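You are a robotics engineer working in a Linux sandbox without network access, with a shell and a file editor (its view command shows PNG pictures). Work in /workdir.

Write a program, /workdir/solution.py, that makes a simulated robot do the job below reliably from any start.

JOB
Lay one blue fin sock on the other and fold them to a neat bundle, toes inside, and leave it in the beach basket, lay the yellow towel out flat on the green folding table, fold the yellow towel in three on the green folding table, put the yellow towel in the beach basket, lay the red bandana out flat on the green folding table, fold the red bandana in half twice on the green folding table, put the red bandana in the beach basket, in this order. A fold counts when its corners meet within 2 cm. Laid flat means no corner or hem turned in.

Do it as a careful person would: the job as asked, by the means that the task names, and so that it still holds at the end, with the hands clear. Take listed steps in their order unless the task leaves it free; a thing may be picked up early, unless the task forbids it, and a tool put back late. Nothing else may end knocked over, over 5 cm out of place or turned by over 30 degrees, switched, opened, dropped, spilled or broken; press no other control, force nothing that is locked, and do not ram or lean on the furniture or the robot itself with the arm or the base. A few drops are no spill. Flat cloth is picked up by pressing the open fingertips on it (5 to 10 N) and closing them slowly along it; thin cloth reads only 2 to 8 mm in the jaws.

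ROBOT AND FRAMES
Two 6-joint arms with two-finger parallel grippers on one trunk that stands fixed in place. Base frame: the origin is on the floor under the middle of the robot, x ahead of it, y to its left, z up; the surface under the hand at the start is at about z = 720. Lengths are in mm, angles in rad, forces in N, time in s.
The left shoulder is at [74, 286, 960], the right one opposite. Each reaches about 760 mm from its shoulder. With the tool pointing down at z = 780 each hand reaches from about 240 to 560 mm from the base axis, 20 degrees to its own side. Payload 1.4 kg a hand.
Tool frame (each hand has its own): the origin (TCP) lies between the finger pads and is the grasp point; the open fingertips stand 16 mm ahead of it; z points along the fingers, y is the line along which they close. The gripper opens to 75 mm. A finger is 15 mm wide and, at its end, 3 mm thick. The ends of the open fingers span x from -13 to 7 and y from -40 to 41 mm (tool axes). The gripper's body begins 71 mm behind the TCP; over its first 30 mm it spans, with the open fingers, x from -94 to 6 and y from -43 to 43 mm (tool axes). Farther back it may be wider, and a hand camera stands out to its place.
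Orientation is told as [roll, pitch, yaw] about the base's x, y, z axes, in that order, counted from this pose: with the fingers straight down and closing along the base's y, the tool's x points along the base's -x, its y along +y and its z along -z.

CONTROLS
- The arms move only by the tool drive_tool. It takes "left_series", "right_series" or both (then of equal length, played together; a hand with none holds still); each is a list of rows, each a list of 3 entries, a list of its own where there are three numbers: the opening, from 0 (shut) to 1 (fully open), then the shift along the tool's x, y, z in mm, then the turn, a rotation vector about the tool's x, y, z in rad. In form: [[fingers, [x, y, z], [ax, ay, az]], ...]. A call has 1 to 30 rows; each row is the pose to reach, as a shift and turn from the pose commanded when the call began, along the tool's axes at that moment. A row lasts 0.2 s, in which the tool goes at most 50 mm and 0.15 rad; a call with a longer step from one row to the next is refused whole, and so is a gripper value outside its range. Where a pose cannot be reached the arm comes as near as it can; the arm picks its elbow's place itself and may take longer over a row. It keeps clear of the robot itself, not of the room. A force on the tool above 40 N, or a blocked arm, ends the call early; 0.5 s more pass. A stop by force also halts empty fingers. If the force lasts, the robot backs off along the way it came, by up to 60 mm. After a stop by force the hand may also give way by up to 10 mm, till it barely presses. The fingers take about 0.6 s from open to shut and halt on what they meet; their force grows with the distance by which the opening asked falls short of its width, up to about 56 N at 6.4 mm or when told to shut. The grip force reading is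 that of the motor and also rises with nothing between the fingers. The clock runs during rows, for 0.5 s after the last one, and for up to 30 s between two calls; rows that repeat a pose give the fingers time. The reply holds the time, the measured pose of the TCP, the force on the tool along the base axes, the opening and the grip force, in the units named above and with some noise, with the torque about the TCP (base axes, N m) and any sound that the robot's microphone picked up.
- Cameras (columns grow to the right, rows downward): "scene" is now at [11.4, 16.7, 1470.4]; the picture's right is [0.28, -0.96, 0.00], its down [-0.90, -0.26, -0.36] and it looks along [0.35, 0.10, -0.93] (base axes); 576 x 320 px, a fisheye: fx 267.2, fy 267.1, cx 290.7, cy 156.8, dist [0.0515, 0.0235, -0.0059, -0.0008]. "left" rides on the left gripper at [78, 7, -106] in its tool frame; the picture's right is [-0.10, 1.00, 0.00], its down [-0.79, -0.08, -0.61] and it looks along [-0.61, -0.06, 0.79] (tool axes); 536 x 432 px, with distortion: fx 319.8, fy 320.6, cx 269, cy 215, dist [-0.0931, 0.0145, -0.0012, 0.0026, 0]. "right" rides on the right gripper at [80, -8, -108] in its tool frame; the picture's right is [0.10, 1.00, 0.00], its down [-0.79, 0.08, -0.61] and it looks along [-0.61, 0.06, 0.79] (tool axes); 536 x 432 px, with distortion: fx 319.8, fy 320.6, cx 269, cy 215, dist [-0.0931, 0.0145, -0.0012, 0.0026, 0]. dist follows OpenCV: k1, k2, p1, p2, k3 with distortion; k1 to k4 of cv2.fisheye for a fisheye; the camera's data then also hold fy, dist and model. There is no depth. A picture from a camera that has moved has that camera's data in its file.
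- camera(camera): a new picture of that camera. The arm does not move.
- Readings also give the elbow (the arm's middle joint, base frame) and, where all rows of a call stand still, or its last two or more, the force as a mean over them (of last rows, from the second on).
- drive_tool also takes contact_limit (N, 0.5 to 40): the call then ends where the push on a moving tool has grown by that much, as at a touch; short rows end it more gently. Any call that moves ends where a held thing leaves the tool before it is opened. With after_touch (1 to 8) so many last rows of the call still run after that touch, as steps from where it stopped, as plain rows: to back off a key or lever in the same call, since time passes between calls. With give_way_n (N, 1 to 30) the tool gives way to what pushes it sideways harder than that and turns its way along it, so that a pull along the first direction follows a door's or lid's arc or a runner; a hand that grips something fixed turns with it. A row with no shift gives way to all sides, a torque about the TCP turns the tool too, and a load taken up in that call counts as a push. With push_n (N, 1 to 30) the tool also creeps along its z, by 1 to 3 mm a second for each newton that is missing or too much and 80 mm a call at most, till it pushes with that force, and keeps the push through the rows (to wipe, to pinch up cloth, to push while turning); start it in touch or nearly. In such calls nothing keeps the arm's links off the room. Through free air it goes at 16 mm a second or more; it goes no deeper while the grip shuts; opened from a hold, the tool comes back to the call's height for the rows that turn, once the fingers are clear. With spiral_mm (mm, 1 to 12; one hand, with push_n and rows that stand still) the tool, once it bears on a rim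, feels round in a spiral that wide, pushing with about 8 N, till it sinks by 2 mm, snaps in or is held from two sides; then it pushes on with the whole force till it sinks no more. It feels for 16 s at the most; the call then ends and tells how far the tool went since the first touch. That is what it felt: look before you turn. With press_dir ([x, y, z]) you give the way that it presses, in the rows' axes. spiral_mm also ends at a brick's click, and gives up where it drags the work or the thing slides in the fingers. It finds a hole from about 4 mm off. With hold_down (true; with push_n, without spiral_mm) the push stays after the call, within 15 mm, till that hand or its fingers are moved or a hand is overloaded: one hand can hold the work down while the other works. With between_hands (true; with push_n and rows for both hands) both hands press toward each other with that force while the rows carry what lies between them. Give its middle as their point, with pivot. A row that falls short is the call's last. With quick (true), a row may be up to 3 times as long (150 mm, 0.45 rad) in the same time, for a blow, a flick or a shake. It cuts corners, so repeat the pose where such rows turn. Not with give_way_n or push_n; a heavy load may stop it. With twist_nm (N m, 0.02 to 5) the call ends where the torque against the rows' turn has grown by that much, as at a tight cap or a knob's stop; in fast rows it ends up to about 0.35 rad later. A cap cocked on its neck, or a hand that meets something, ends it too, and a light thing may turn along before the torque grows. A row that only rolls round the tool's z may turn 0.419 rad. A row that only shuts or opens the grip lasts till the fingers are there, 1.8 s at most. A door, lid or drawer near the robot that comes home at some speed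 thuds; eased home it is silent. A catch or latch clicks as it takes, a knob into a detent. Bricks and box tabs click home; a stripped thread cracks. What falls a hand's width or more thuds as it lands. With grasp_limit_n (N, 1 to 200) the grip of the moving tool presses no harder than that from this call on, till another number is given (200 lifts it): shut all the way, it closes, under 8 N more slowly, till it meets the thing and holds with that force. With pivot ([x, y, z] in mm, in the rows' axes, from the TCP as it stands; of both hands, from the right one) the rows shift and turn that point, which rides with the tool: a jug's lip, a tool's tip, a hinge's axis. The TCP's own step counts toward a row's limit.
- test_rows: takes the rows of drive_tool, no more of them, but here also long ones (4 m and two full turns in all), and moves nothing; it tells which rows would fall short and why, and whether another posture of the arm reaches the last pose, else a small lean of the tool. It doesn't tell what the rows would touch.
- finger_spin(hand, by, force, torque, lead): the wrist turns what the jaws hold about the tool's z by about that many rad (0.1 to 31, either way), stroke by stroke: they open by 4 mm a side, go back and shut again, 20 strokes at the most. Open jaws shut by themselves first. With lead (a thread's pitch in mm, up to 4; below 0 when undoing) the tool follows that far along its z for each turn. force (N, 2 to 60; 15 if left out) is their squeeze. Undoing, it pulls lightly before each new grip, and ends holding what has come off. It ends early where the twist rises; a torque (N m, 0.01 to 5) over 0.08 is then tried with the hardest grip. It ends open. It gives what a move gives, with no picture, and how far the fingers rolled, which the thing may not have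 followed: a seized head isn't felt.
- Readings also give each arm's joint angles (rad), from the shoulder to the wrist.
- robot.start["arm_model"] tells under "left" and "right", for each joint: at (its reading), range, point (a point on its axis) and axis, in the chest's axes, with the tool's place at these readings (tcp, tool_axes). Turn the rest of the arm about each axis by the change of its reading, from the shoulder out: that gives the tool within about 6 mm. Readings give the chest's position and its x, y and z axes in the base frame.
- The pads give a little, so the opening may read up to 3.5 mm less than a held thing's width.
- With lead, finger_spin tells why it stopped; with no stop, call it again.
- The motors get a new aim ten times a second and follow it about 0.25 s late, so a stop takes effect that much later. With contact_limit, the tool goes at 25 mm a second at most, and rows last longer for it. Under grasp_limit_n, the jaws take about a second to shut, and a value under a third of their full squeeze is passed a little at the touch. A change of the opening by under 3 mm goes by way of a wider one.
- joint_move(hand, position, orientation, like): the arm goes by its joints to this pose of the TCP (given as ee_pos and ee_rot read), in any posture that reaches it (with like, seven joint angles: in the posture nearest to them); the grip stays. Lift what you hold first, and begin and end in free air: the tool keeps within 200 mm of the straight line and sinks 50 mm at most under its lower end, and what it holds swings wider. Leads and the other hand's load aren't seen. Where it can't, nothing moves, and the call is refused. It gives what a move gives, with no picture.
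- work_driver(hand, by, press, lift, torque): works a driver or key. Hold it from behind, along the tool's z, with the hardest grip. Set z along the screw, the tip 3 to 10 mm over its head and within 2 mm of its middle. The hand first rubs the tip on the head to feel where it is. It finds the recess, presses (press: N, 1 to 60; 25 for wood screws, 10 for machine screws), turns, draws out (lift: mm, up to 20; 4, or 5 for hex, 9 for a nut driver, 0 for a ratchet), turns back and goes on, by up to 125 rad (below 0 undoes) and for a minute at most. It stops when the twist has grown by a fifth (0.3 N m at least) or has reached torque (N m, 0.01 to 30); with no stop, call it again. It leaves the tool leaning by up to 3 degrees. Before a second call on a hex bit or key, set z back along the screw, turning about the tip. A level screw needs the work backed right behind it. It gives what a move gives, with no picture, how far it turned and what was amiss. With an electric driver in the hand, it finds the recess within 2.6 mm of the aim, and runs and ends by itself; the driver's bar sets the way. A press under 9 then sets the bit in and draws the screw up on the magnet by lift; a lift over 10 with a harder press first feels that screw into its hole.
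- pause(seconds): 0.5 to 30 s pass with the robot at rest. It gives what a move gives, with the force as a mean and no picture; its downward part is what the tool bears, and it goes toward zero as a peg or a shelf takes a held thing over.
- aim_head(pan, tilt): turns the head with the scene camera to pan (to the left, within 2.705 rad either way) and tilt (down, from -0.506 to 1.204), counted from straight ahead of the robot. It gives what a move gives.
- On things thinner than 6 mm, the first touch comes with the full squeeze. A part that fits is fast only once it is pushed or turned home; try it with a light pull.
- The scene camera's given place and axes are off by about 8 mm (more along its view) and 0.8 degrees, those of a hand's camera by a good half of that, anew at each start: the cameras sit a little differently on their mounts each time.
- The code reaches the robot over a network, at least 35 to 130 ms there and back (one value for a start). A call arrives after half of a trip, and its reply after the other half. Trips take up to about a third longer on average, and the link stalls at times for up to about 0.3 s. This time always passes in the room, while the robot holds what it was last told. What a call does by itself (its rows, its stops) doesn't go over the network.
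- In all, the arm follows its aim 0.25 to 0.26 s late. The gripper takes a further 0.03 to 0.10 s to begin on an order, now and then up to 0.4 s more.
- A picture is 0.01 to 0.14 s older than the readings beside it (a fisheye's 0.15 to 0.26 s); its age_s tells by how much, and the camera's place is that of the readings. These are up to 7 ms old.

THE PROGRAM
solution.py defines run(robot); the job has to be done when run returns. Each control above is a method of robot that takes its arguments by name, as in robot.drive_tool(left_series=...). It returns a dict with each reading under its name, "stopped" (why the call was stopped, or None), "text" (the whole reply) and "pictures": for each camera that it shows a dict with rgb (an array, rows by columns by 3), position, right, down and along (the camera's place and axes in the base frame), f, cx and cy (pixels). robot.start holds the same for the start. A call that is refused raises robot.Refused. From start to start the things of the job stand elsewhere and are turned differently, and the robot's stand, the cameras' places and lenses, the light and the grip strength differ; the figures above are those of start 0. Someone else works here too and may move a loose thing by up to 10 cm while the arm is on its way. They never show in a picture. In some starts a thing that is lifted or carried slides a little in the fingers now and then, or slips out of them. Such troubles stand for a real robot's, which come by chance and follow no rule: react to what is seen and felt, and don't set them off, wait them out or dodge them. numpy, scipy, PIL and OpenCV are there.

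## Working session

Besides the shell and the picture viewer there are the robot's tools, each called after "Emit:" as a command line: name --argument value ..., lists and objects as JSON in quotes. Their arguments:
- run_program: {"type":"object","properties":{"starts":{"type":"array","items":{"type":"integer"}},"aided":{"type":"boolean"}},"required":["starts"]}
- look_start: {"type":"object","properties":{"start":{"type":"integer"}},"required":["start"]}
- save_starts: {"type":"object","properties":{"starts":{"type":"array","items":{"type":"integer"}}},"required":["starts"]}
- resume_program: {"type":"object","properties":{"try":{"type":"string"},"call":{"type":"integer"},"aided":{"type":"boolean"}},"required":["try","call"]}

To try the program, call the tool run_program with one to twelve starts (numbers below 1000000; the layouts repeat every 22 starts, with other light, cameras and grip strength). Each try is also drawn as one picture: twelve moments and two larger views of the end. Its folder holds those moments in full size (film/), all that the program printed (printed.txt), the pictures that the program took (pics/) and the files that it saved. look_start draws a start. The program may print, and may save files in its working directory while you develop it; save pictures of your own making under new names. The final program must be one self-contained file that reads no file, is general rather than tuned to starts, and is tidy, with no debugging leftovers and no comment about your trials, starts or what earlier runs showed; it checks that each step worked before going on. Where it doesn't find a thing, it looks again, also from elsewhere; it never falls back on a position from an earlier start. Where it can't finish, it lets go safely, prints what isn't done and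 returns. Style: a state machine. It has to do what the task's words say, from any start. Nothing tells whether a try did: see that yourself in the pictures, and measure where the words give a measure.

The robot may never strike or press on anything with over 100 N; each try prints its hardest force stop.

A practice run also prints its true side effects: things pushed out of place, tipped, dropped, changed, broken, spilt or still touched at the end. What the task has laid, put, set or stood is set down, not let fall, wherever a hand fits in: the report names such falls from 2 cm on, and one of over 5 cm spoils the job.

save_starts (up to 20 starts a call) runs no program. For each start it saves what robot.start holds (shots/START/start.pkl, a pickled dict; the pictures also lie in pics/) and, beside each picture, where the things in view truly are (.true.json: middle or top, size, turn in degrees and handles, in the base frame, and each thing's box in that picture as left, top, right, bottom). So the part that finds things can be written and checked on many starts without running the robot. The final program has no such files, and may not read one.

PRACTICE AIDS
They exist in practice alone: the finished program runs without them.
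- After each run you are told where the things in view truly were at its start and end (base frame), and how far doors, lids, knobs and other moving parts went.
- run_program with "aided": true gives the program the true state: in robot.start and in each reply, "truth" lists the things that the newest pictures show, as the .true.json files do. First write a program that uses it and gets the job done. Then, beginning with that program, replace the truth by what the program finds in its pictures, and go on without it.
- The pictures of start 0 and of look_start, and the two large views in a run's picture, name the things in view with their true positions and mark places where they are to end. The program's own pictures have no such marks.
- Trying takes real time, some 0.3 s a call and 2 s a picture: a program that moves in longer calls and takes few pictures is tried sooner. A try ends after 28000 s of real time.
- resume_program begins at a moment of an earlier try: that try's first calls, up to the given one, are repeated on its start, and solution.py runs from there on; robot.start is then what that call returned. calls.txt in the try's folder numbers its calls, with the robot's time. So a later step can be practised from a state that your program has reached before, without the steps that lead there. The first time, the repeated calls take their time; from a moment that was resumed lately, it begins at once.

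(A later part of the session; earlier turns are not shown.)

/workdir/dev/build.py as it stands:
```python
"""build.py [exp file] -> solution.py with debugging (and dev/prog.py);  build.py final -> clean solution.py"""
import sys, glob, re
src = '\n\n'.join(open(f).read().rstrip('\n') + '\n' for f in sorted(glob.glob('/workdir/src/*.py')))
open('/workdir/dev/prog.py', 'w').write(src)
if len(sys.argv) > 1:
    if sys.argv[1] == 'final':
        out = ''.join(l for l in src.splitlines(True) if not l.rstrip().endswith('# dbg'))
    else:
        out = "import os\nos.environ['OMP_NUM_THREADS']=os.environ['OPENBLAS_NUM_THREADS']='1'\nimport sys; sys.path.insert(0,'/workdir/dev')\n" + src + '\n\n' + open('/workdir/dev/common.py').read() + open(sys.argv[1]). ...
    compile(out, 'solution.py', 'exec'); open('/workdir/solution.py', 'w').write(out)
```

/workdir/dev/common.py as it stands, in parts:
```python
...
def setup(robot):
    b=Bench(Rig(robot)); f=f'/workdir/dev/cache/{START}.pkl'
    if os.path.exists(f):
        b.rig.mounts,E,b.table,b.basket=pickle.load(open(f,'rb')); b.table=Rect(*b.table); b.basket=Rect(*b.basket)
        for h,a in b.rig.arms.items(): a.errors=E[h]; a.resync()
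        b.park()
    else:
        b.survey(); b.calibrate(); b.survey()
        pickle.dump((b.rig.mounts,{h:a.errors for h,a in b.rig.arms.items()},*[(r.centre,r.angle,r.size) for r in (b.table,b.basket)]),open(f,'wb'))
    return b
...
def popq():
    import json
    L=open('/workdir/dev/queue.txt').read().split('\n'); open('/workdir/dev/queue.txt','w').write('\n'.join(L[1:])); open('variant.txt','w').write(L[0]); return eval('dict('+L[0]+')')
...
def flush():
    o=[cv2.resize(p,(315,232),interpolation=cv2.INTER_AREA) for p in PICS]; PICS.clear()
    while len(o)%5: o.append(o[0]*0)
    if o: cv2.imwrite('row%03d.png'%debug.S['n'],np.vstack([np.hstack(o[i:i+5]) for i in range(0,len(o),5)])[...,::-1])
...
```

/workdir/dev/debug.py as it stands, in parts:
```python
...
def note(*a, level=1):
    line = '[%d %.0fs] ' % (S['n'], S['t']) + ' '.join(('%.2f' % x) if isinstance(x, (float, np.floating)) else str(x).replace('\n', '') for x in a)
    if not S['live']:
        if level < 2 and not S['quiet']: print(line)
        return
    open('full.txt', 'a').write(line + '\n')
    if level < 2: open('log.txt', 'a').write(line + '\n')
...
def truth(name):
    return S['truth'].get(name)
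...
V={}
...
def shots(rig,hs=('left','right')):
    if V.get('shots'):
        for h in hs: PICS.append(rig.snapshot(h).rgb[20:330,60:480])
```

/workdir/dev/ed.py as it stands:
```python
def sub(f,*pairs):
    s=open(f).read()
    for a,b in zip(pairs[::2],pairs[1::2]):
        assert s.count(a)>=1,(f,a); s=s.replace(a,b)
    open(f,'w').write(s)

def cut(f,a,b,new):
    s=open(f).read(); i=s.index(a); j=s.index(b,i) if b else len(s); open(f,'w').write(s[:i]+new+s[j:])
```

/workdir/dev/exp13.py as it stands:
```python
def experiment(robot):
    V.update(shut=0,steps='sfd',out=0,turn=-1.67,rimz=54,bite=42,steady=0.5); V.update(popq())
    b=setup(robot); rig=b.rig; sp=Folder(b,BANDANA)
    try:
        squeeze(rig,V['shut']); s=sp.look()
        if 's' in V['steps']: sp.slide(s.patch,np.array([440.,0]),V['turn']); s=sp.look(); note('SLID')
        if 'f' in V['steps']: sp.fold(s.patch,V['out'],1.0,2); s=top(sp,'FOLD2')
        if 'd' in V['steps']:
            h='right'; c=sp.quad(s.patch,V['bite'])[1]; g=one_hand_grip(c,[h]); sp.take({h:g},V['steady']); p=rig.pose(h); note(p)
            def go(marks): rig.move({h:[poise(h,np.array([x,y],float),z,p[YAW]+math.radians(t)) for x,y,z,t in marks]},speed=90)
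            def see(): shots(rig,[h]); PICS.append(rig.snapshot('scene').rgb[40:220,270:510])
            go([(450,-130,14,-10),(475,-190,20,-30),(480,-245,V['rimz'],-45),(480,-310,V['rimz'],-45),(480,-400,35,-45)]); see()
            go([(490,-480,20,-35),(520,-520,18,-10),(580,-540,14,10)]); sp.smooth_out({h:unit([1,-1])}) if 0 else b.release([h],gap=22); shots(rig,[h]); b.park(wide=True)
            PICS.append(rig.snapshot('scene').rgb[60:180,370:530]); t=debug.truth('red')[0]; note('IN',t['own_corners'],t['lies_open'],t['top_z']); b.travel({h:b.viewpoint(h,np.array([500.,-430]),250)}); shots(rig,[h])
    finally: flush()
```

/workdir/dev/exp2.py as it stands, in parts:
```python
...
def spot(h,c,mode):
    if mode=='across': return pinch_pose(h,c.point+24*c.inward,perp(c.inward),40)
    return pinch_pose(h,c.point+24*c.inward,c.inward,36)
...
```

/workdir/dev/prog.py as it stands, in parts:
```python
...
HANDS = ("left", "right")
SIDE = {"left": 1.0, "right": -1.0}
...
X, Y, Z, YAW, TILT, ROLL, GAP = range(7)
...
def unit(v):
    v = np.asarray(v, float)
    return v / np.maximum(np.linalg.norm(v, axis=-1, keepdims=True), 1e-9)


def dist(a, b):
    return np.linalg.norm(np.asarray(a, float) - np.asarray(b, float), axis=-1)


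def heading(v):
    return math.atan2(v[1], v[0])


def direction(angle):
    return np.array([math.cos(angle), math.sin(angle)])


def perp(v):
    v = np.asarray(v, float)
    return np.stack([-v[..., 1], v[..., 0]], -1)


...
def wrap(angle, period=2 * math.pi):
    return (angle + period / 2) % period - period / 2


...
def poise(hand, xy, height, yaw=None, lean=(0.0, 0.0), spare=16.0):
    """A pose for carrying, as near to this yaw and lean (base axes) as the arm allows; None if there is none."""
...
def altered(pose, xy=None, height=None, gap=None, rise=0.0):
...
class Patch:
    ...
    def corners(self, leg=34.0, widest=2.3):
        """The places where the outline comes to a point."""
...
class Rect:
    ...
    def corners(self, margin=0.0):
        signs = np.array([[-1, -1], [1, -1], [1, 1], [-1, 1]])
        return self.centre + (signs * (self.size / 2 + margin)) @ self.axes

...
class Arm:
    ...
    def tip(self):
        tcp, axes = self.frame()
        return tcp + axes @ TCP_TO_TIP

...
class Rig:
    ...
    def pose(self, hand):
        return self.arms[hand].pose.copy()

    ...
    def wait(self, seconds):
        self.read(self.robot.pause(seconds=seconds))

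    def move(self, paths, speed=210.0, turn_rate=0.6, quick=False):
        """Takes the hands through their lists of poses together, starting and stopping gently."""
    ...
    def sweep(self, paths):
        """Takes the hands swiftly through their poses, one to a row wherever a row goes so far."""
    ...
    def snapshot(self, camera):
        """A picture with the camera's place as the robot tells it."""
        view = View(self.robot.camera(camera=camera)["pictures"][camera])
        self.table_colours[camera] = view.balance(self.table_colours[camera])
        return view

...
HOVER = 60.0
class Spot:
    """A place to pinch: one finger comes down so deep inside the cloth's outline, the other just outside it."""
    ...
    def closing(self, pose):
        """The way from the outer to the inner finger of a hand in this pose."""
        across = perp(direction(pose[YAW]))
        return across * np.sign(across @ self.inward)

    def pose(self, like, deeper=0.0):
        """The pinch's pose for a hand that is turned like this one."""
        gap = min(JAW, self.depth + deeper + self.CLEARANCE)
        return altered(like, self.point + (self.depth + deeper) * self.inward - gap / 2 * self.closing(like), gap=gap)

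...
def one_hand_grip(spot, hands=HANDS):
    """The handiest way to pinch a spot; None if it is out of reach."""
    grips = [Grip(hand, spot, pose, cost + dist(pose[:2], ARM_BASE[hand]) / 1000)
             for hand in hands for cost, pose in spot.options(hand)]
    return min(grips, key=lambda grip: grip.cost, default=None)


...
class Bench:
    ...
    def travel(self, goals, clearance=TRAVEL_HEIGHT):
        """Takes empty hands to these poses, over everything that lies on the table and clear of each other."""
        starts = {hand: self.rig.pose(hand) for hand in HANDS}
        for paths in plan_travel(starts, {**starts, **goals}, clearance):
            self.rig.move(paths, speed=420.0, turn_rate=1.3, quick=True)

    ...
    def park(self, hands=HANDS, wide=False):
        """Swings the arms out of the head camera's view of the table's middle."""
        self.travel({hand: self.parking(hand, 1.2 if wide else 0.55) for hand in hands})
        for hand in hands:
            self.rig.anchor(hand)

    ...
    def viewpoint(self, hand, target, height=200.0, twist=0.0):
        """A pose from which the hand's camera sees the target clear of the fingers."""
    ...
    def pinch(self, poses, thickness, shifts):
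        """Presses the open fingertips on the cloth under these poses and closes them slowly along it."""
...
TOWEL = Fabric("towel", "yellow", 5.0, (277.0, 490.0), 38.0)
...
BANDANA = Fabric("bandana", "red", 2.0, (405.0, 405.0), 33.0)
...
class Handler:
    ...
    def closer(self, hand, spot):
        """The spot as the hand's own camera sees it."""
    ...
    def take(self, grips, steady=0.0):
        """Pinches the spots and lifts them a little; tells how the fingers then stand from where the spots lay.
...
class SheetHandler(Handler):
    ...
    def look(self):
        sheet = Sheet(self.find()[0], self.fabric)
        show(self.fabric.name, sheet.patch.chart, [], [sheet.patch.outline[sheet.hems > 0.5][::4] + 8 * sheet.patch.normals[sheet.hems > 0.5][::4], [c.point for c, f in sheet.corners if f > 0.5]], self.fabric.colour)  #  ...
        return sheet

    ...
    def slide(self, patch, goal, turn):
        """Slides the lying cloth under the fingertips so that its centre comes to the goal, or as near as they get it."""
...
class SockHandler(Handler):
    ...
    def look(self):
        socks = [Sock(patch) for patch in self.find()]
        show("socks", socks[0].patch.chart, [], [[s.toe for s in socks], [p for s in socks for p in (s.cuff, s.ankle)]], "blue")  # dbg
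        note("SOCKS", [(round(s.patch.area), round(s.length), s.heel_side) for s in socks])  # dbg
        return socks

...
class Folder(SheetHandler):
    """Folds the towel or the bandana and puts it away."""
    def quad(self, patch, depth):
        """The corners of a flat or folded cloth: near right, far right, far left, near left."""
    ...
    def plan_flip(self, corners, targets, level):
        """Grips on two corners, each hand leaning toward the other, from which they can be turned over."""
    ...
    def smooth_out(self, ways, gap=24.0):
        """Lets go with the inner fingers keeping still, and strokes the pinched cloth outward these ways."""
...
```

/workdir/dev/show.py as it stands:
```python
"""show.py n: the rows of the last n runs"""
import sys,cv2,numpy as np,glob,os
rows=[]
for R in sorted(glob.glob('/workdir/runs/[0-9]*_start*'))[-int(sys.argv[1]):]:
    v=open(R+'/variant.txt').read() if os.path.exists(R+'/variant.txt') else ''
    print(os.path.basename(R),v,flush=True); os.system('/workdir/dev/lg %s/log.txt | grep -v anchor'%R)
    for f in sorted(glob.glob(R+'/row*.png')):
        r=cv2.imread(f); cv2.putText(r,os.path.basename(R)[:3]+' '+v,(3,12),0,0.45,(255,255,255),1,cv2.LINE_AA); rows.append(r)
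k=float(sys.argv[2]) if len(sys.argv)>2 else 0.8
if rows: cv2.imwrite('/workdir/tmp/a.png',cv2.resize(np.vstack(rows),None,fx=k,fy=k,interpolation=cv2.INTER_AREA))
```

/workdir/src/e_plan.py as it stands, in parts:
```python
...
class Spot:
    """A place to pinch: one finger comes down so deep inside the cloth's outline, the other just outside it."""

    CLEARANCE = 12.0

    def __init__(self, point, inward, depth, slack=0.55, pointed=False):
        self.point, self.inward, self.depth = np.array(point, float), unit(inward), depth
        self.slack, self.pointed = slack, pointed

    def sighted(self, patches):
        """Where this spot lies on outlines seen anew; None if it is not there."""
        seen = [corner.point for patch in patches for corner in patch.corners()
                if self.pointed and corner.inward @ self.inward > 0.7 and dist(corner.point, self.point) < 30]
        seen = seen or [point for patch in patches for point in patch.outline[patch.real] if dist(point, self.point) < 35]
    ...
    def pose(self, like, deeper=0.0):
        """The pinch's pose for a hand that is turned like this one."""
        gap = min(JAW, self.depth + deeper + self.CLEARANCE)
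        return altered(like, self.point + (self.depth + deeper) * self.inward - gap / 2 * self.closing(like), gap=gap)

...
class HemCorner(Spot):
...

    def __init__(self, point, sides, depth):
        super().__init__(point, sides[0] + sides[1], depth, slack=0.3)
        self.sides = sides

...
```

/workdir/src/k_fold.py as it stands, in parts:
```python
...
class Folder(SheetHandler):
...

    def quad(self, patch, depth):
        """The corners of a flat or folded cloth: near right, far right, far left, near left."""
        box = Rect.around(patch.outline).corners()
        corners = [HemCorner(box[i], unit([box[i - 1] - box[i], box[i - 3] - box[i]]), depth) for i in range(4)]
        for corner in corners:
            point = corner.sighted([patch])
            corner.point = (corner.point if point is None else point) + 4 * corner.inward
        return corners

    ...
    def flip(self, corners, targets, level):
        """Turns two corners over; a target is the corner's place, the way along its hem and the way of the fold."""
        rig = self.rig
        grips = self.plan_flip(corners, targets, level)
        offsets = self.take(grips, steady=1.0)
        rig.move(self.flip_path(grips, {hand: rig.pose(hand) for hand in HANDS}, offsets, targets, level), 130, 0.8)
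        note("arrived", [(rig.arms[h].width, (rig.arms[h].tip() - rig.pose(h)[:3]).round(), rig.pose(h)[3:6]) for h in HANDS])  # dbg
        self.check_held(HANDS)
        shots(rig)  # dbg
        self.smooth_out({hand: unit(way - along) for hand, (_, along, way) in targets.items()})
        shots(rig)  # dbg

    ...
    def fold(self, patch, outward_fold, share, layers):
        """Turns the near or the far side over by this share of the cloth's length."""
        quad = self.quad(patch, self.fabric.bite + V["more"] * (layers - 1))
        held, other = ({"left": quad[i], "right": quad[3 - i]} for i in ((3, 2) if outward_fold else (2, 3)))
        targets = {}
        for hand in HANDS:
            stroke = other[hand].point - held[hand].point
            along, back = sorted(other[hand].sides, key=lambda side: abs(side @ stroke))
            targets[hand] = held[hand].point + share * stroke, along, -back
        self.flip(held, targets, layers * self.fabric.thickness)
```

View /workdir/tmp/a.png

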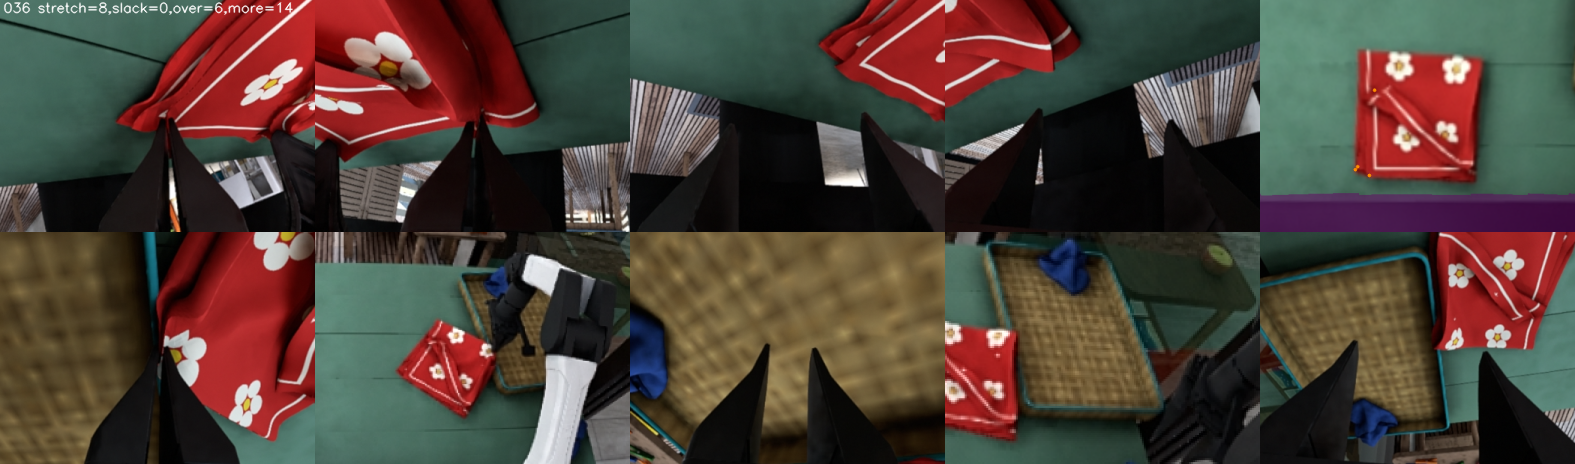

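```bash
cd /workdir && cat > dev/exp14.py <<'E'
def experiment(robot):
    V.update(popq())
    b=setup(robot); rig=b.rig; sp=Folder(b,BANDANA)
    try:
        s=sp.look(); sp.slide(s.patch,np.array([420.,0]),0); s=sp.look(); q=sp.quad(s.patch,40); note('READY')
        C={'left':q[2],'right':q[1]}; T={h:(np.array([230.,SIDE[h]*100]),np.array([0,-SIDE[h]]),np.array([-1.,0])) for h in HANDS}
        G=sp.plan_flip(C,T,4)
        for clear,depth,steady,force,roll in V['list']:
            Spot.CLEARANCE=clear; V['force']=force; P={}; sh={}
            b.travel({h:altered(g.pose,height=HOVER,gap=70) for h,g in G.items()},clearance=40)
            for h,g in G.items():
                g.spot=sp.closer(h,g.spot); g.spot.depth=depth; p=g.spot.pose(g.pose); c=g.spot.closing(p)
                p[ROLL]+=roll*np.sign(c@perp(direction(p[YAW]))); P[h]=p; sh[h]=steady*p[GAP]/2*c
            b.pinch(P,2,sh); w=[rig.arms[h].width for h in HANDS]
            L={h:altered(p,p[:2]+sh[h],gap=0) for h,p in P.items()}
            try: rig.move({h:[altered(p,height=20),altered(p,p[:2]-[45,0],85)] for h,p in L.items()},speed=130)
            except Setback as e: note(e)
            shots(rig); note((clear,depth,steady,force,roll),w,[rig.arms[h].width for h in HANDS],corners('red')[:2,2]-720)
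            rig.move({h:[altered(p,height=20),altered(p,P[h][:2]+G[h].spot.closing(p)*P[h][GAP]/2,8)] for h,p in L.items()},speed=130)
            sp.smooth_out({h:-G[h].spot.inward for h in HANDS}); note('NEXT')
    finally: flush()
E
printf 'list=[(-14,60,0,8,0),(-14,60,1,8,0),(12,45,0,8,0.05),(-5,50,0,8,0),(-22,62,0.5,8,0)]\n' > dev/queue.txt; python3 dev/build.py dev/exp14.py
```

```text
(no output)
```

Emit:
resume_program --try "036_start4" --call 165 --aided true

```text
start 4: the program ran to its end; ended at 339 s after 30 calls; force stops 0; side effects: none; picture: runs/037_start4/film.png
truly, at the start (base frame, mm): beach basket top [562.0, -427.0, 724.0], turned -94.0 degrees; blue fin sock middle [380.0, 26.0, 723.0], its own corners (two of the hem, then the upper outer ends) [[229.0, 134.0, 726.0], [343.0, -50.0, 722.0], [566.0, -33.0, 723.0], [556.0, 42.0, 726.0]], the middle of its top edge [359.0, 47.0, 722.0], 100% lying open; blue fin sock middle [375.0, -151.0, 723.0], its own corners (two of the hem, then the upper outer ends) [[254.0, -9.0, 726.0], [320.0, -215.0, 722.0], [541.0, -253.0, 723.0], [549.0, -178.0, 726.0]], the middle of its top edge [359.0, -125.0, 722.0], 100% lying open; yellow towel middle [327.0, 296.0, 741.0], its own corners [[275.0, 336.0, 723.0], [360.0, 420.0, 724.0], [409.0, 360.0, 731.0], [205.0, 237.0, 723.0]], 26% lying open; green folding table top [500.0, -40.0, 720.0], turned -90.0 degrees; red bandana middle [604.0, 299.0, 749.0], its own corners [[623.0, 312.0, 721.0], [528.0, 172.0, 731.0], [669.0, 329.0, 733.0], [685.0, 436.0, 721.0]], 15% lying open
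truly, at the end (base frame, mm): blue fin sock middle [716.0, -429.0, 746.0], its own corners (two of the hem, then the upper outer ends) [[760.0, -400.0, 741.0], [696.0, -472.0, 725.0], [719.0, -440.0, 738.0], [727.0, -450.0, 735.0]], the middle of its top edge [709.0, -433.0, 775.0], 32% lying open; blue fin sock middle [256.0, -555.0, 735.0], its own corners (two of the hem, then the upper outer ends) [[265.0, -566.0, 744.0], [192.0, -518.0, 721.0], [296.0, -562.0, 722.0], [285.0, -588.0, 722.0]], the middle of its top edge [249.0, -555.0, 748.0], 46% lying open; yellow towel middle [332.0, 473.0, 746.0], its own corners [[328.0, 457.0, 722.0], [332.0, 566.0, 721.0], [338.0, 540.0, 759.0], [275.0, 392.0, 723.0]], 21% lying open; green folding table top [500.0, -40.0, 720.0], turned -90.0 degrees; red bandana middle [451.0, -11.0, 723.0], its own corners [[647.0, 81.0, 721.0], [663.0, 52.0, 736.0], [259.0, 96.0, 733.0], [251.0, 103.0, 722.0]], 51% lying open; beach basket middle [562.0, -427.0, 740.0], turned -94.0 degrees
```

```bash
cd /workdir; python3 dev/show.py 1 1
```

```text
037_start4 list=[(-14,60,0,8,0),(-14,60,1,8,0),(12,45,0,8,0.05),(-5,50,0,8,0),(-22,62,0.5,8,0)]
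[6 300s] slide [441.52 -3.9 ] [420 0] 0 1.00 1.00 [[316 56 295 60] [586 -63 565 -59]]
[14 313s] READY
[23 331s] -14 60 0 8 0 [3.0 4.1] [3.0 3.5] [81 113]
[27 337s] NEXT
[30 339s] Traceback most recent call last: | File "solution.py" line 1895 in run | try: experimentrobot | | File "solution.py" line 1940 in experiment | g.spot=sp.closerhg.spot; g.spot.depth=depth; p=g.spot.poseg.pose; c=g.spot.closingp | | File "solution.py" 
[30 339s] real 105.70
```

View /workdir/tmp/a.png

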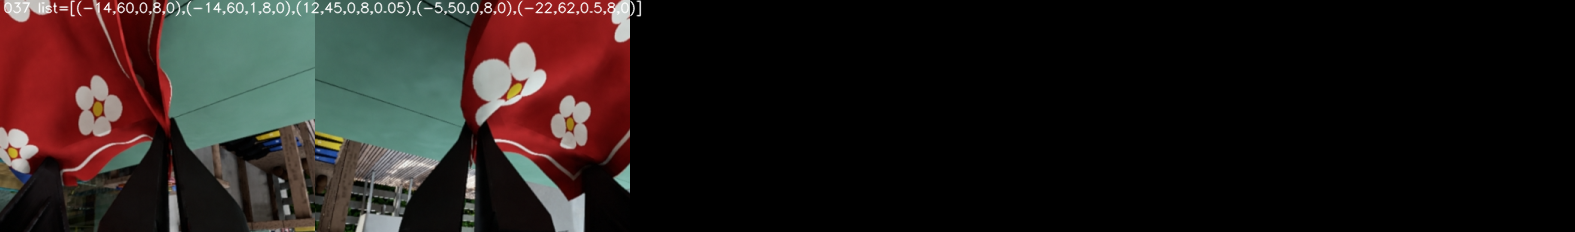

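```bash
cd /workdir && python3 - <<'E'
import sys; sys.path.insert(0,'/workdir/dev')
from ed import *
sub('src/e_plan.py','''the other just outside it."""

    CLEARANCE = 12.0

    def __init__(self, point, inward, depth, slack=0.55, pointed=False):''','''the other a gap further out."""

    def __init__(self, point, inward, depth, slack=0.55, pointed=False, gap=None):''','''        self.slack, self.pointed = slack, pointed
''','''        self.slack, self.pointed = slack, pointed
        self.gap = gap or depth + 12.0
''','self.depth + deeper + self.CLEARANCE','self.gap + deeper','''sides, depth):
        super().__init__(point, sides[0] + sides[1], depth, slack=0.3)''','''sides, depth, gap=None):
        super().__init__(point, sides[0] + sides[1], depth, slack=0.3, gap=gap)''')
sub('src/k_fold.py','def quad(self, patch, depth):','def quad(self, patch, depth, gap=None):','box[i]]), depth)','box[i]]), depth, gap)','self.quad(patch, self.fabric.bite + V["more"] * (layers - 1))','self.quad(patch, *V["bite%d" % layers])','steady=1.0','steady=V["steady"]')
sub('dev/common.py','more=9','bite1=(33,45),bite2=(54,44),steady=1')
sub('dev/exp13.py',',steady=0.5','')
E
printf 'steps="f",stretch=3,slack=4,over=6,force=8\nsteps="f",stretch=3,slack=4,over=6,force=8,bite2=(48,36)\n' > dev/queue.txt; python3 dev/build.py dev/exp13.py
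```

```text
(no output)
```

Emit:
resume_program --try "037_start4" --call 179 --aided true

```text
start 4: the program ran to its end; ended at 352 s after 27 calls; force stops 0; side effects: none; picture: runs/038_start4/film.png
truly, at the start (base frame, mm): beach basket top [562.0, -427.0, 724.0], turned -94.0 degrees; blue fin sock middle [380.0, 26.0, 723.0], its own corners (two of the hem, then the upper outer ends) [[229.0, 134.0, 726.0], [343.0, -50.0, 722.0], [566.0, -33.0, 723.0], [556.0, 42.0, 726.0]], the middle of its top edge [359.0, 47.0, 722.0], 100% lying open; blue fin sock middle [375.0, -151.0, 723.0], its own corners (two of the hem, then the upper outer ends) [[254.0, -9.0, 726.0], [320.0, -215.0, 722.0], [541.0, -253.0, 723.0], [549.0, -178.0, 726.0]], the middle of its top edge [359.0, -125.0, 722.0], 100% lying open; yellow towel middle [327.0, 296.0, 741.0], its own corners [[275.0, 336.0, 723.0], [360.0, 420.0, 724.0], [409.0, 360.0, 731.0], [205.0, 237.0, 723.0]], 26% lying open; green folding table top [500.0, -40.0, 720.0], turned -90.0 degrees; red bandana middle [604.0, 299.0, 749.0], its own corners [[623.0, 312.0, 721.0], [528.0, 172.0, 731.0], [669.0, 329.0, 733.0], [685.0, 436.0, 721.0]], 15% lying open
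truly, at the end (base frame, mm): beach basket top [562.0, -427.0, 724.0], turned -94.0 degrees; blue fin sock middle [716.0, -429.0, 746.0], its own corners (two of the hem, then the upper outer ends) [[760.0, -400.0, 741.0], [696.0, -472.0, 725.0], [719.0, -440.0, 738.0], [727.0, -450.0, 735.0]], the middle of its top edge [709.0, -433.0, 775.0], 32% lying open; blue fin sock middle [256.0, -555.0, 735.0], its own corners (two of the hem, then the upper outer ends) [[265.0, -566.0, 744.0], [192.0, -518.0, 721.0], [296.0, -562.0, 722.0], [285.0, -588.0, 722.0]], the middle of its top edge [249.0, -555.0, 748.0], 46% lying open; yellow towel middle [332.0, 473.0, 746.0], its own corners [[328.0, 457.0, 722.0], [332.0, 566.0, 721.0], [338.0, 540.0, 759.0], [275.0, 392.0, 723.0]], 21% lying open; green folding table top [500.0, -40.0, 720.0], turned -90.0 degrees; red bandana middle [325.0, 6.0, 725.0], its own corners [[239.0, 76.0, 746.0], [217.0, 84.0, 722.0], [229.0, 100.0, 726.0], [224.0, 104.0, 722.0]], 26% lying open; beach basket middle [562.0, -427.0, 740.0], turned -94.0 degrees
```

Emit:
resume_program --try "037_start4" --call 179 --aided true

```text
start 4: the program ran to its end; ended at 358 s after 32 calls; force stops 0; side effects: none; picture: runs/039_start4/film.png
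truly, at the start (base frame, mm): beach basket top [562.0, -427.0, 724.0], turned -94.0 degrees; blue fin sock middle [380.0, 26.0, 723.0], its own corners (two of the hem, then the upper outer ends) [[229.0, 134.0, 726.0], [343.0, -50.0, 722.0], [566.0, -33.0, 723.0], [556.0, 42.0, 726.0]], the middle of its top edge [359.0, 47.0, 722.0], 100% lying open; blue fin sock middle [375.0, -151.0, 723.0], its own corners (two of the hem, then the upper outer ends) [[254.0, -9.0, 726.0], [320.0, -215.0, 722.0], [541.0, -253.0, 723.0], [549.0, -178.0, 726.0]], the middle of its top edge [359.0, -125.0, 722.0], 100% lying open; yellow towel middle [327.0, 296.0, 741.0], its own corners [[275.0, 336.0, 723.0], [360.0, 420.0, 724.0], [409.0, 360.0, 731.0], [205.0, 237.0, 723.0]], 26% lying open; green folding table top [500.0, -40.0, 720.0], turned -90.0 degrees; red bandana middle [604.0, 299.0, 749.0], its own corners [[623.0, 312.0, 721.0], [528.0, 172.0, 731.0], [669.0, 329.0, 733.0], [685.0, 436.0, 721.0]], 15% lying open
truly, at the end (base frame, mm): beach basket top [562.0, -427.0, 724.0], turned -94.0 degrees; blue fin sock middle [716.0, -429.0, 746.0], its own corners (two of the hem, then the upper outer ends) [[760.0, -400.0, 741.0], [696.0, -472.0, 725.0], [719.0, -440.0, 738.0], [727.0, -450.0, 735.0]], the middle of its top edge [709.0, -433.0, 775.0], 32% lying open; blue fin sock middle [256.0, -555.0, 735.0], its own corners (two of the hem, then the upper outer ends) [[265.0, -566.0, 744.0], [192.0, -518.0, 721.0], [296.0, -562.0, 722.0], [285.0, -588.0, 722.0]], the middle of its top edge [249.0, -555.0, 748.0], 46% lying open; yellow towel middle [332.0, 473.0, 746.0], its own corners [[328.0, 457.0, 722.0], [332.0, 566.0, 721.0], [338.0, 540.0, 759.0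], [275.0, 392.0, 723.0]], 21% lying open; green folding table top [500.0, -40.0, 720.0], turned -90.0 degrees; red bandana middle [327.0, -6.0, 726.0], its own corners [[233.0, 76.0, 731.0], [222.0, 75.0, 721.0], [243.0, 99.0, 727.0], [238.0, 104.0, 723.0]], 26% lying open; beach basket middle [562.0, -427.0, 740.0], turned -94.0 degrees
```

```bash
cd /workdir; python3 dev/show.py 2 1
```

```text
038_start4 steps="f",stretch=3,slack=4,over=6,force=8
[14 332s] PINCH bandana 0.00 [[618 73] -0.26 0.55 3.3 3.3 #0:12 [617 -88] 0.0 0.5 4.6 1.5 #1:109]
[15 340s] arrived [3.2 [2 -2 2] [-2.44 0.77 0.22] 1.8 [1 2 0] [2.31 0.52 -0.13]]
[25 350s] FOLD2 [[239 76 746] [217 84 722] [229 100 726] [224 104 722]] 0.26 755.00 [216.23 217.69]
[27 352s] real 109.52
039_start4 steps="f",stretch=3,slack=4,over=6,force=8,bite2=(48,36)
[13 329s] PINCH bandana 0.00 [[620 74] -0.26 0.55 2.2 2.2 #0:8 [618 -90] 0.0 0.5 0.0 0.0 #1:136]
[19 338s] PINCH bandana 8.00 [[623 -85] 0.0 0.5 3.4 2.5 #1:124]
[20 346s] arrived [2.1 [5 -4 4] [-2.44 0.76 0.15] 2.5 [3 6 1] [2.31 0.52 -0.13]]
[30 356s] FOLD2 [[233 76 731] [222 75 721] [243 99 727] [238 104 723]] 0.26 752.00 [221.61 218.6 ]
[32 358s] real 127.89
```

View /workdir/tmp/a.png

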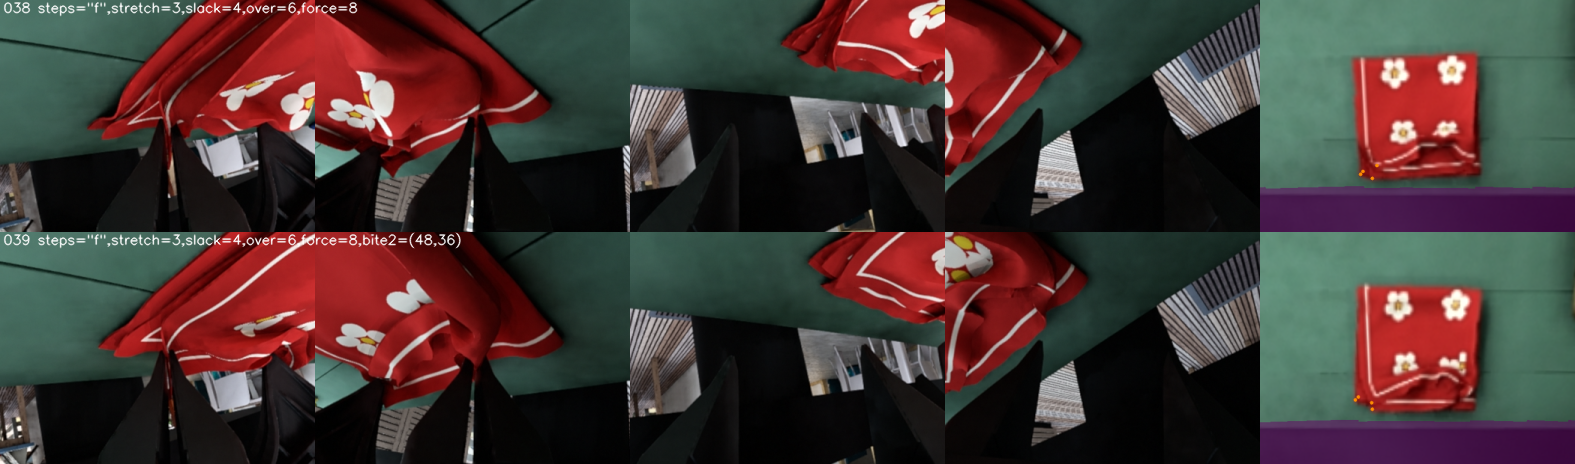

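```bash
cd /workdir && cat > dev/exp15.py <<'E'
def experiment(robot):
    V.update(force=8,bite=(60,48),steady=0,marks=[(60,1.0),(160,0.75),(225,0.35)],clear=12,fab='B',k=1,tip=(385,-315),way=(1,-1),extra=25); V.update(popq())
    b=setup(robot); rig=b.rig; sp=Folder(b,BANDANA if V['fab']=='B' else TOWEL); col=sp.fabric.colour
    try:
        s=sp.look(); h='right'; q=sp.quad(s.patch,*V['bite']); c=q[V['k']]; g=one_hand_grip(c,[h]); sp.take({h:g},V['steady']); p=rig.pose(h)
        o=q[V['k']-2].point; L=dist(o,c.point)-c.depth; back=unit(o-c.point); way=unit(V['way']); tip=np.array(V['tip'],float); yaw=p[YAW]+wrap(heading(way)-heading(-back))
        rig.move({h:[poise(h,p[:2]+a*L*back,z*L+14,p[YAW]) for a,z in((0.1,0.35),(0.5,0.85),(0.8,1.15))]},speed=130)
        rig.move({h:[poise(h,tip,L+70,yaw),poise(h,tip,L+V['clear'],yaw)]},speed=130); rig.wait(0.7)
        rig.move({'left':poise('left',np.array([380.,40]),130,-1.3,1.35*direction(-1.3))},speed=300,quick=True,turn_rate=1.3); shots(rig); note('HANG',L,rig.arms[h].width,rig.arms[h].tip(),corners(col))
        rig.sweep({h:[poise(h,tip+a*L/230*way,z*L+6,yaw) for a,z in V['marks']]})
        rig.move({h:poise(h,tip+(L+V['extra'])*way,14,yaw)},speed=120); shots(rig,[h]); sp.smooth_out({h:way})
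        b.travel({h:b.viewpoint(h,np.array([500.,-430]),230)}); shots(rig,[h]); b.park(wide=True)
        PICS.append(rig.snapshot('scene').rgb[60:180,370:530]); t=debug.truth(col)[0]; note('IN',t['own_corners'],t['lies_open'],t['top_z'])
    finally: flush()
E
printf 'sweep=20\n' > dev/queue.txt; python3 dev/build.py dev/exp15.py
```

```text
(no output)
```

Emit:
resume_program --try "038_start4" --call 206 --aided true

```text
start 4: the program ran to its end; ended at 391 s after 28 calls; force stops 0; side effects: none; picture: runs/040_start4/film.png
truly, at the start (base frame, mm): beach basket top [562.0, -427.0, 724.0], turned -94.0 degrees; blue fin sock middle [380.0, 26.0, 723.0], its own corners (two of the hem, then the upper outer ends) [[229.0, 134.0, 726.0], [343.0, -50.0, 722.0], [566.0, -33.0, 723.0], [556.0, 42.0, 726.0]], the middle of its top edge [359.0, 47.0, 722.0], 100% lying open; blue fin sock middle [375.0, -151.0, 723.0], its own corners (two of the hem, then the upper outer ends) [[254.0, -9.0, 726.0], [320.0, -215.0, 722.0], [541.0, -253.0, 723.0], [549.0, -178.0, 726.0]], the middle of its top edge [359.0, -125.0, 722.0], 100% lying open; yellow towel middle [327.0, 296.0, 741.0], its own corners [[275.0, 336.0, 723.0], [360.0, 420.0, 724.0], [409.0, 360.0, 731.0], [205.0, 237.0, 723.0]], 26% lying open; green folding table top [500.0, -40.0, 720.0], turned -90.0 degrees; red bandana middle [604.0, 299.0, 749.0], its own corners [[623.0, 312.0, 721.0], [528.0, 172.0, 731.0], [669.0, 329.0, 733.0], [685.0, 436.0, 721.0]], 15% lying open
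truly, at the end (base frame, mm): beach basket top [562.0, -427.0, 724.0], turned -94.0 degrees; blue fin sock middle [716.0, -429.0, 746.0], its own corners (two of the hem, then the upper outer ends) [[760.0, -400.0, 741.0], [696.0, -472.0, 725.0], [719.0, -440.0, 738.0], [727.0, -450.0, 735.0]], the middle of its top edge [709.0, -433.0, 775.0], 32% lying open; blue fin sock middle [256.0, -555.0, 735.0], its own corners (two of the hem, then the upper outer ends) [[265.0, -566.0, 744.0], [192.0, -518.0, 721.0], [296.0, -562.0, 722.0], [285.0, -588.0, 722.0]], the middle of its top edge [249.0, -555.0, 748.0], 46% lying open; yellow towel middle [332.0, 473.0, 746.0], its own corners [[328.0, 457.0, 722.0], [332.0, 566.0, 721.0], [338.0, 540.0, 759.0], [275.0, 392.0, 723.0]], 21% lying open; green folding table top [500.0, -40.0, 720.0], turned -90.0 degrees; red bandana middle [489.0, -451.0, 737.0], its own corners [[379.0, -399.0, 739.0], [366.0, -434.0, 748.0], [373.0, -378.0, 739.0], [370.0, -384.0, 725.0]], 21% lying open; beach basket middle [562.0, -427.0, 740.0], turned -94.0 degrees
truly, parts that move: middle sliding door slides from 0 (shut) to 950 (open) mm: 950 at the start, 950 to 950 on the way, 950 at the end; inner sliding door slides from 0 (shut) to 1900 (open) mm: 1900 at the start, 1900 to 1900 on the way, 1900 at the end
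```

```bash
cd /workdir; python3 dev/show.py 1 1
```

```text
040_start4 sweep=20
[12 366s] PINCH bandana 0.00 [[408 -68] 0.0 0.0 2.7 2.3 #0:202]
[18 378s] HANG 232.26 2.30 [386.85 -314.67 965.03] [[328 -281 757] [325 -320 750] [386 -295 756] [384 -311 754]]
[28 391s] IN [[379.0 -399.0 739.0] [366.0 -434.0 748.0] [373.0 -378.0 739.0] [370.0 -384.0 725.0]] 0.21 762.00
[28 391s] real 164.78
```

View /workdir/tmp/a.png

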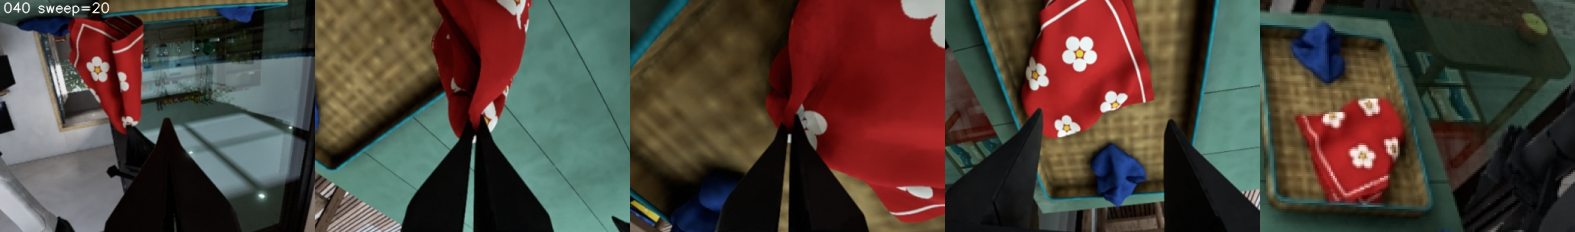

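```bash
cd /workdir && sed -i "s/        if 'f' in V\['steps'\]: sp.fold/        if 'f' in V['steps']: note(corners('red')); sp.fold/" dev/exp13.py; printf 'steps="f",stretch=6,slack=2,over=4,force=8,steady=0,bite2=(60,46),sweep=65\nsteps="f",stretch=6,slack=2,over=4,force=8,steady=0,bite2=(50,46),sweep=55\n' > dev/queue.txt; python3 dev/build.py dev/exp13.py
```

```text
(no output)
```

Emit:
resume_program --try "037_start4" --call 179 --aided true

```text
start 4: the program ran to its end; ended at 339 s after 17 calls; force stops 0; side effects: bandana is still touched; picture: runs/041_start4/film.png
truly, at the start (base frame, mm): beach basket top [562.0, -427.0, 724.0], turned -94.0 degrees; blue fin sock middle [380.0, 26.0, 723.0], its own corners (two of the hem, then the upper outer ends) [[229.0, 134.0, 726.0], [343.0, -50.0, 722.0], [566.0, -33.0, 723.0], [556.0, 42.0, 726.0]], the middle of its top edge [359.0, 47.0, 722.0], 100% lying open; blue fin sock middle [375.0, -151.0, 723.0], its own corners (two of the hem, then the upper outer ends) [[254.0, -9.0, 726.0], [320.0, -215.0, 722.0], [541.0, -253.0, 723.0], [549.0, -178.0, 726.0]], the middle of its top edge [359.0, -125.0, 722.0], 100% lying open; yellow towel middle [327.0, 296.0, 741.0], its own corners [[275.0, 336.0, 723.0], [360.0, 420.0, 724.0], [409.0, 360.0, 731.0], [205.0, 237.0, 723.0]], 26% lying open; green folding table top [500.0, -40.0, 720.0], turned -90.0 degrees; red bandana middle [604.0, 299.0, 749.0], its own corners [[623.0, 312.0, 721.0], [528.0, 172.0, 731.0], [669.0, 329.0, 733.0], [685.0, 436.0, 721.0]], 15% lying open
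truly, at the end (base frame, mm): blue fin sock middle [716.0, -429.0, 746.0], its own corners (two of the hem, then the upper outer ends) [[760.0, -400.0, 741.0], [696.0, -472.0, 725.0], [719.0, -440.0, 738.0], [727.0, -450.0, 735.0]], the middle of its top edge [709.0, -433.0, 775.0], 32% lying open; blue fin sock middle [256.0, -555.0, 735.0], its own corners (two of the hem, then the upper outer ends) [[265.0, -566.0, 744.0], [192.0, -518.0, 721.0], [296.0, -562.0, 722.0], [285.0, -588.0, 722.0]], the middle of its top edge [249.0, -555.0, 748.0], 46% lying open; yellow towel middle [332.0, 473.0, 746.0], its own corners [[328.0, 457.0, 722.0], [332.0, 566.0, 721.0], [338.0, 540.0, 759.0], [275.0, 392.0, 723.0]], 21% lying open; green folding table top [500.0, -40.0, 720.0], turned -90.0 degrees; red bandana middle [325.0, 2.0, 728.0], its own corners [[254.0, 64.0, 736.0], [247.0, 64.0, 768.0], [255.0, 100.0, 730.0], [249.0, 106.0, 722.0]], 24% lying open
```

Emit:
resume_program --try "037_start4" --call 179 --aided true

```text
start 4: the program ran to its end; ended at 343 s after 17 calls; force stops 0; side effects: bandana is still touched; picture: runs/042_start4/film.png
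truly, at the start (base frame, mm): beach basket top [562.0, -427.0, 724.0], turned -94.0 degrees; blue fin sock middle [380.0, 26.0, 723.0], its own corners (two of the hem, then the upper outer ends) [[229.0, 134.0, 726.0], [343.0, -50.0, 722.0], [566.0, -33.0, 723.0], [556.0, 42.0, 726.0]], the middle of its top edge [359.0, 47.0, 722.0], 100% lying open; blue fin sock middle [375.0, -151.0, 723.0], its own corners (two of the hem, then the upper outer ends) [[254.0, -9.0, 726.0], [320.0, -215.0, 722.0], [541.0, -253.0, 723.0], [549.0, -178.0, 726.0]], the middle of its top edge [359.0, -125.0, 722.0], 100% lying open; yellow towel middle [327.0, 296.0, 741.0], its own corners [[275.0, 336.0, 723.0], [360.0, 420.0, 724.0], [409.0, 360.0, 731.0], [205.0, 237.0, 723.0]], 26% lying open; green folding table top [500.0, -40.0, 720.0], turned -90.0 degrees; red bandana middle [604.0, 299.0, 749.0], its own corners [[623.0, 312.0, 721.0], [528.0, 172.0, 731.0], [669.0, 329.0, 733.0], [685.0, 436.0, 721.0]], 15% lying open
truly, at the end (base frame, mm): blue fin sock middle [716.0, -429.0, 746.0], its own corners (two of the hem, then the upper outer ends) [[760.0, -400.0, 741.0], [696.0, -472.0, 725.0], [719.0, -440.0, 738.0], [727.0, -450.0, 735.0]], the middle of its top edge [709.0, -433.0, 775.0], 32% lying open; blue fin sock middle [256.0, -555.0, 735.0], its own corners (two of the hem, then the upper outer ends) [[265.0, -566.0, 744.0], [192.0, -518.0, 721.0], [296.0, -562.0, 722.0], [285.0, -588.0, 722.0]], the middle of its top edge [249.0, -555.0, 748.0], 46% lying open; yellow towel middle [332.0, 473.0, 746.0], its own corners [[328.0, 457.0, 722.0], [332.0, 566.0, 721.0], [338.0, 540.0, 759.0], [275.0, 392.0, 723.0]], 21% lying open; green folding table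 top [500.0, -40.0, 720.0], turned -90.0 degrees; red bandana middle [323.0, 3.0, 725.0], its own corners [[258.0, 71.0, 732.0], [249.0, 66.0, 765.0], [227.0, 96.0, 730.0], [224.0, 102.0, 723.0]], 26% lying open
```

```bash
cd /workdir; python3 dev/show.py 2 1
```

```text
041_start4 steps="f",stretch=6,slack=2,over=4,force=8,steady=0,bite2=(60,46),sweep=65
[6 318s] [[638 91 721] [640 69 734] [240 99 730] [232 105 722]]
[14 333s] PINCH bandana 0.00 [[618 67] 0.0 0.6 2.4 2.4 #0:6 [613 -85] 0.0 0.5 2.3 2.3 #1:127]
[15 339s] arrived [2.1 [6 -19 6] [-2.4 0.6 0 ] 1.9 [12 21 5] [2.31 0.5  -0 ]]
[17 339s]  along way in targets.items} | | File "solution.py" line 1855 in smooth_out | poses = [arm.leaned_into_reachalteredarm.pose arm.pose[:2] + gap / 2 + out * way gap=gap for out in 0 V["sweep"]] | | File "solution.py" line 560 in leaned_into_reach | rai
[17 339s] real 59.11
042_start4 steps="f",stretch=6,slack=2,over=4,force=8,steady=0,bite2=(50,46),sweep=55
[6 318s] [[638 91 721] [640 69 734] [240 99 730] [232 105 722]]
[13 335s] PINCH bandana 0.00 [[620 77] -0.26 0.55 2.5 2.5 #0:6 [618 -95] 0.26 0.5 6.7 2.3 #1:146]
[15 343s] arrived [2.5 [14 -21 6] [-2.46 0.54 -0.11] 2.1 [8 18 3] [2.57 0.5  0.02]]
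[17 343s]  along way in targets.items} | | File "solution.py" line 1855 in smooth_out | poses = [arm.leaned_into_reachalteredarm.pose arm.pose[:2] + gap / 2 + out * way gap=gap for out in 0 V["sweep"]] | | File "solution.py" line 560 in leaned_into_reach | rai
[17 343s] real 105.71
```

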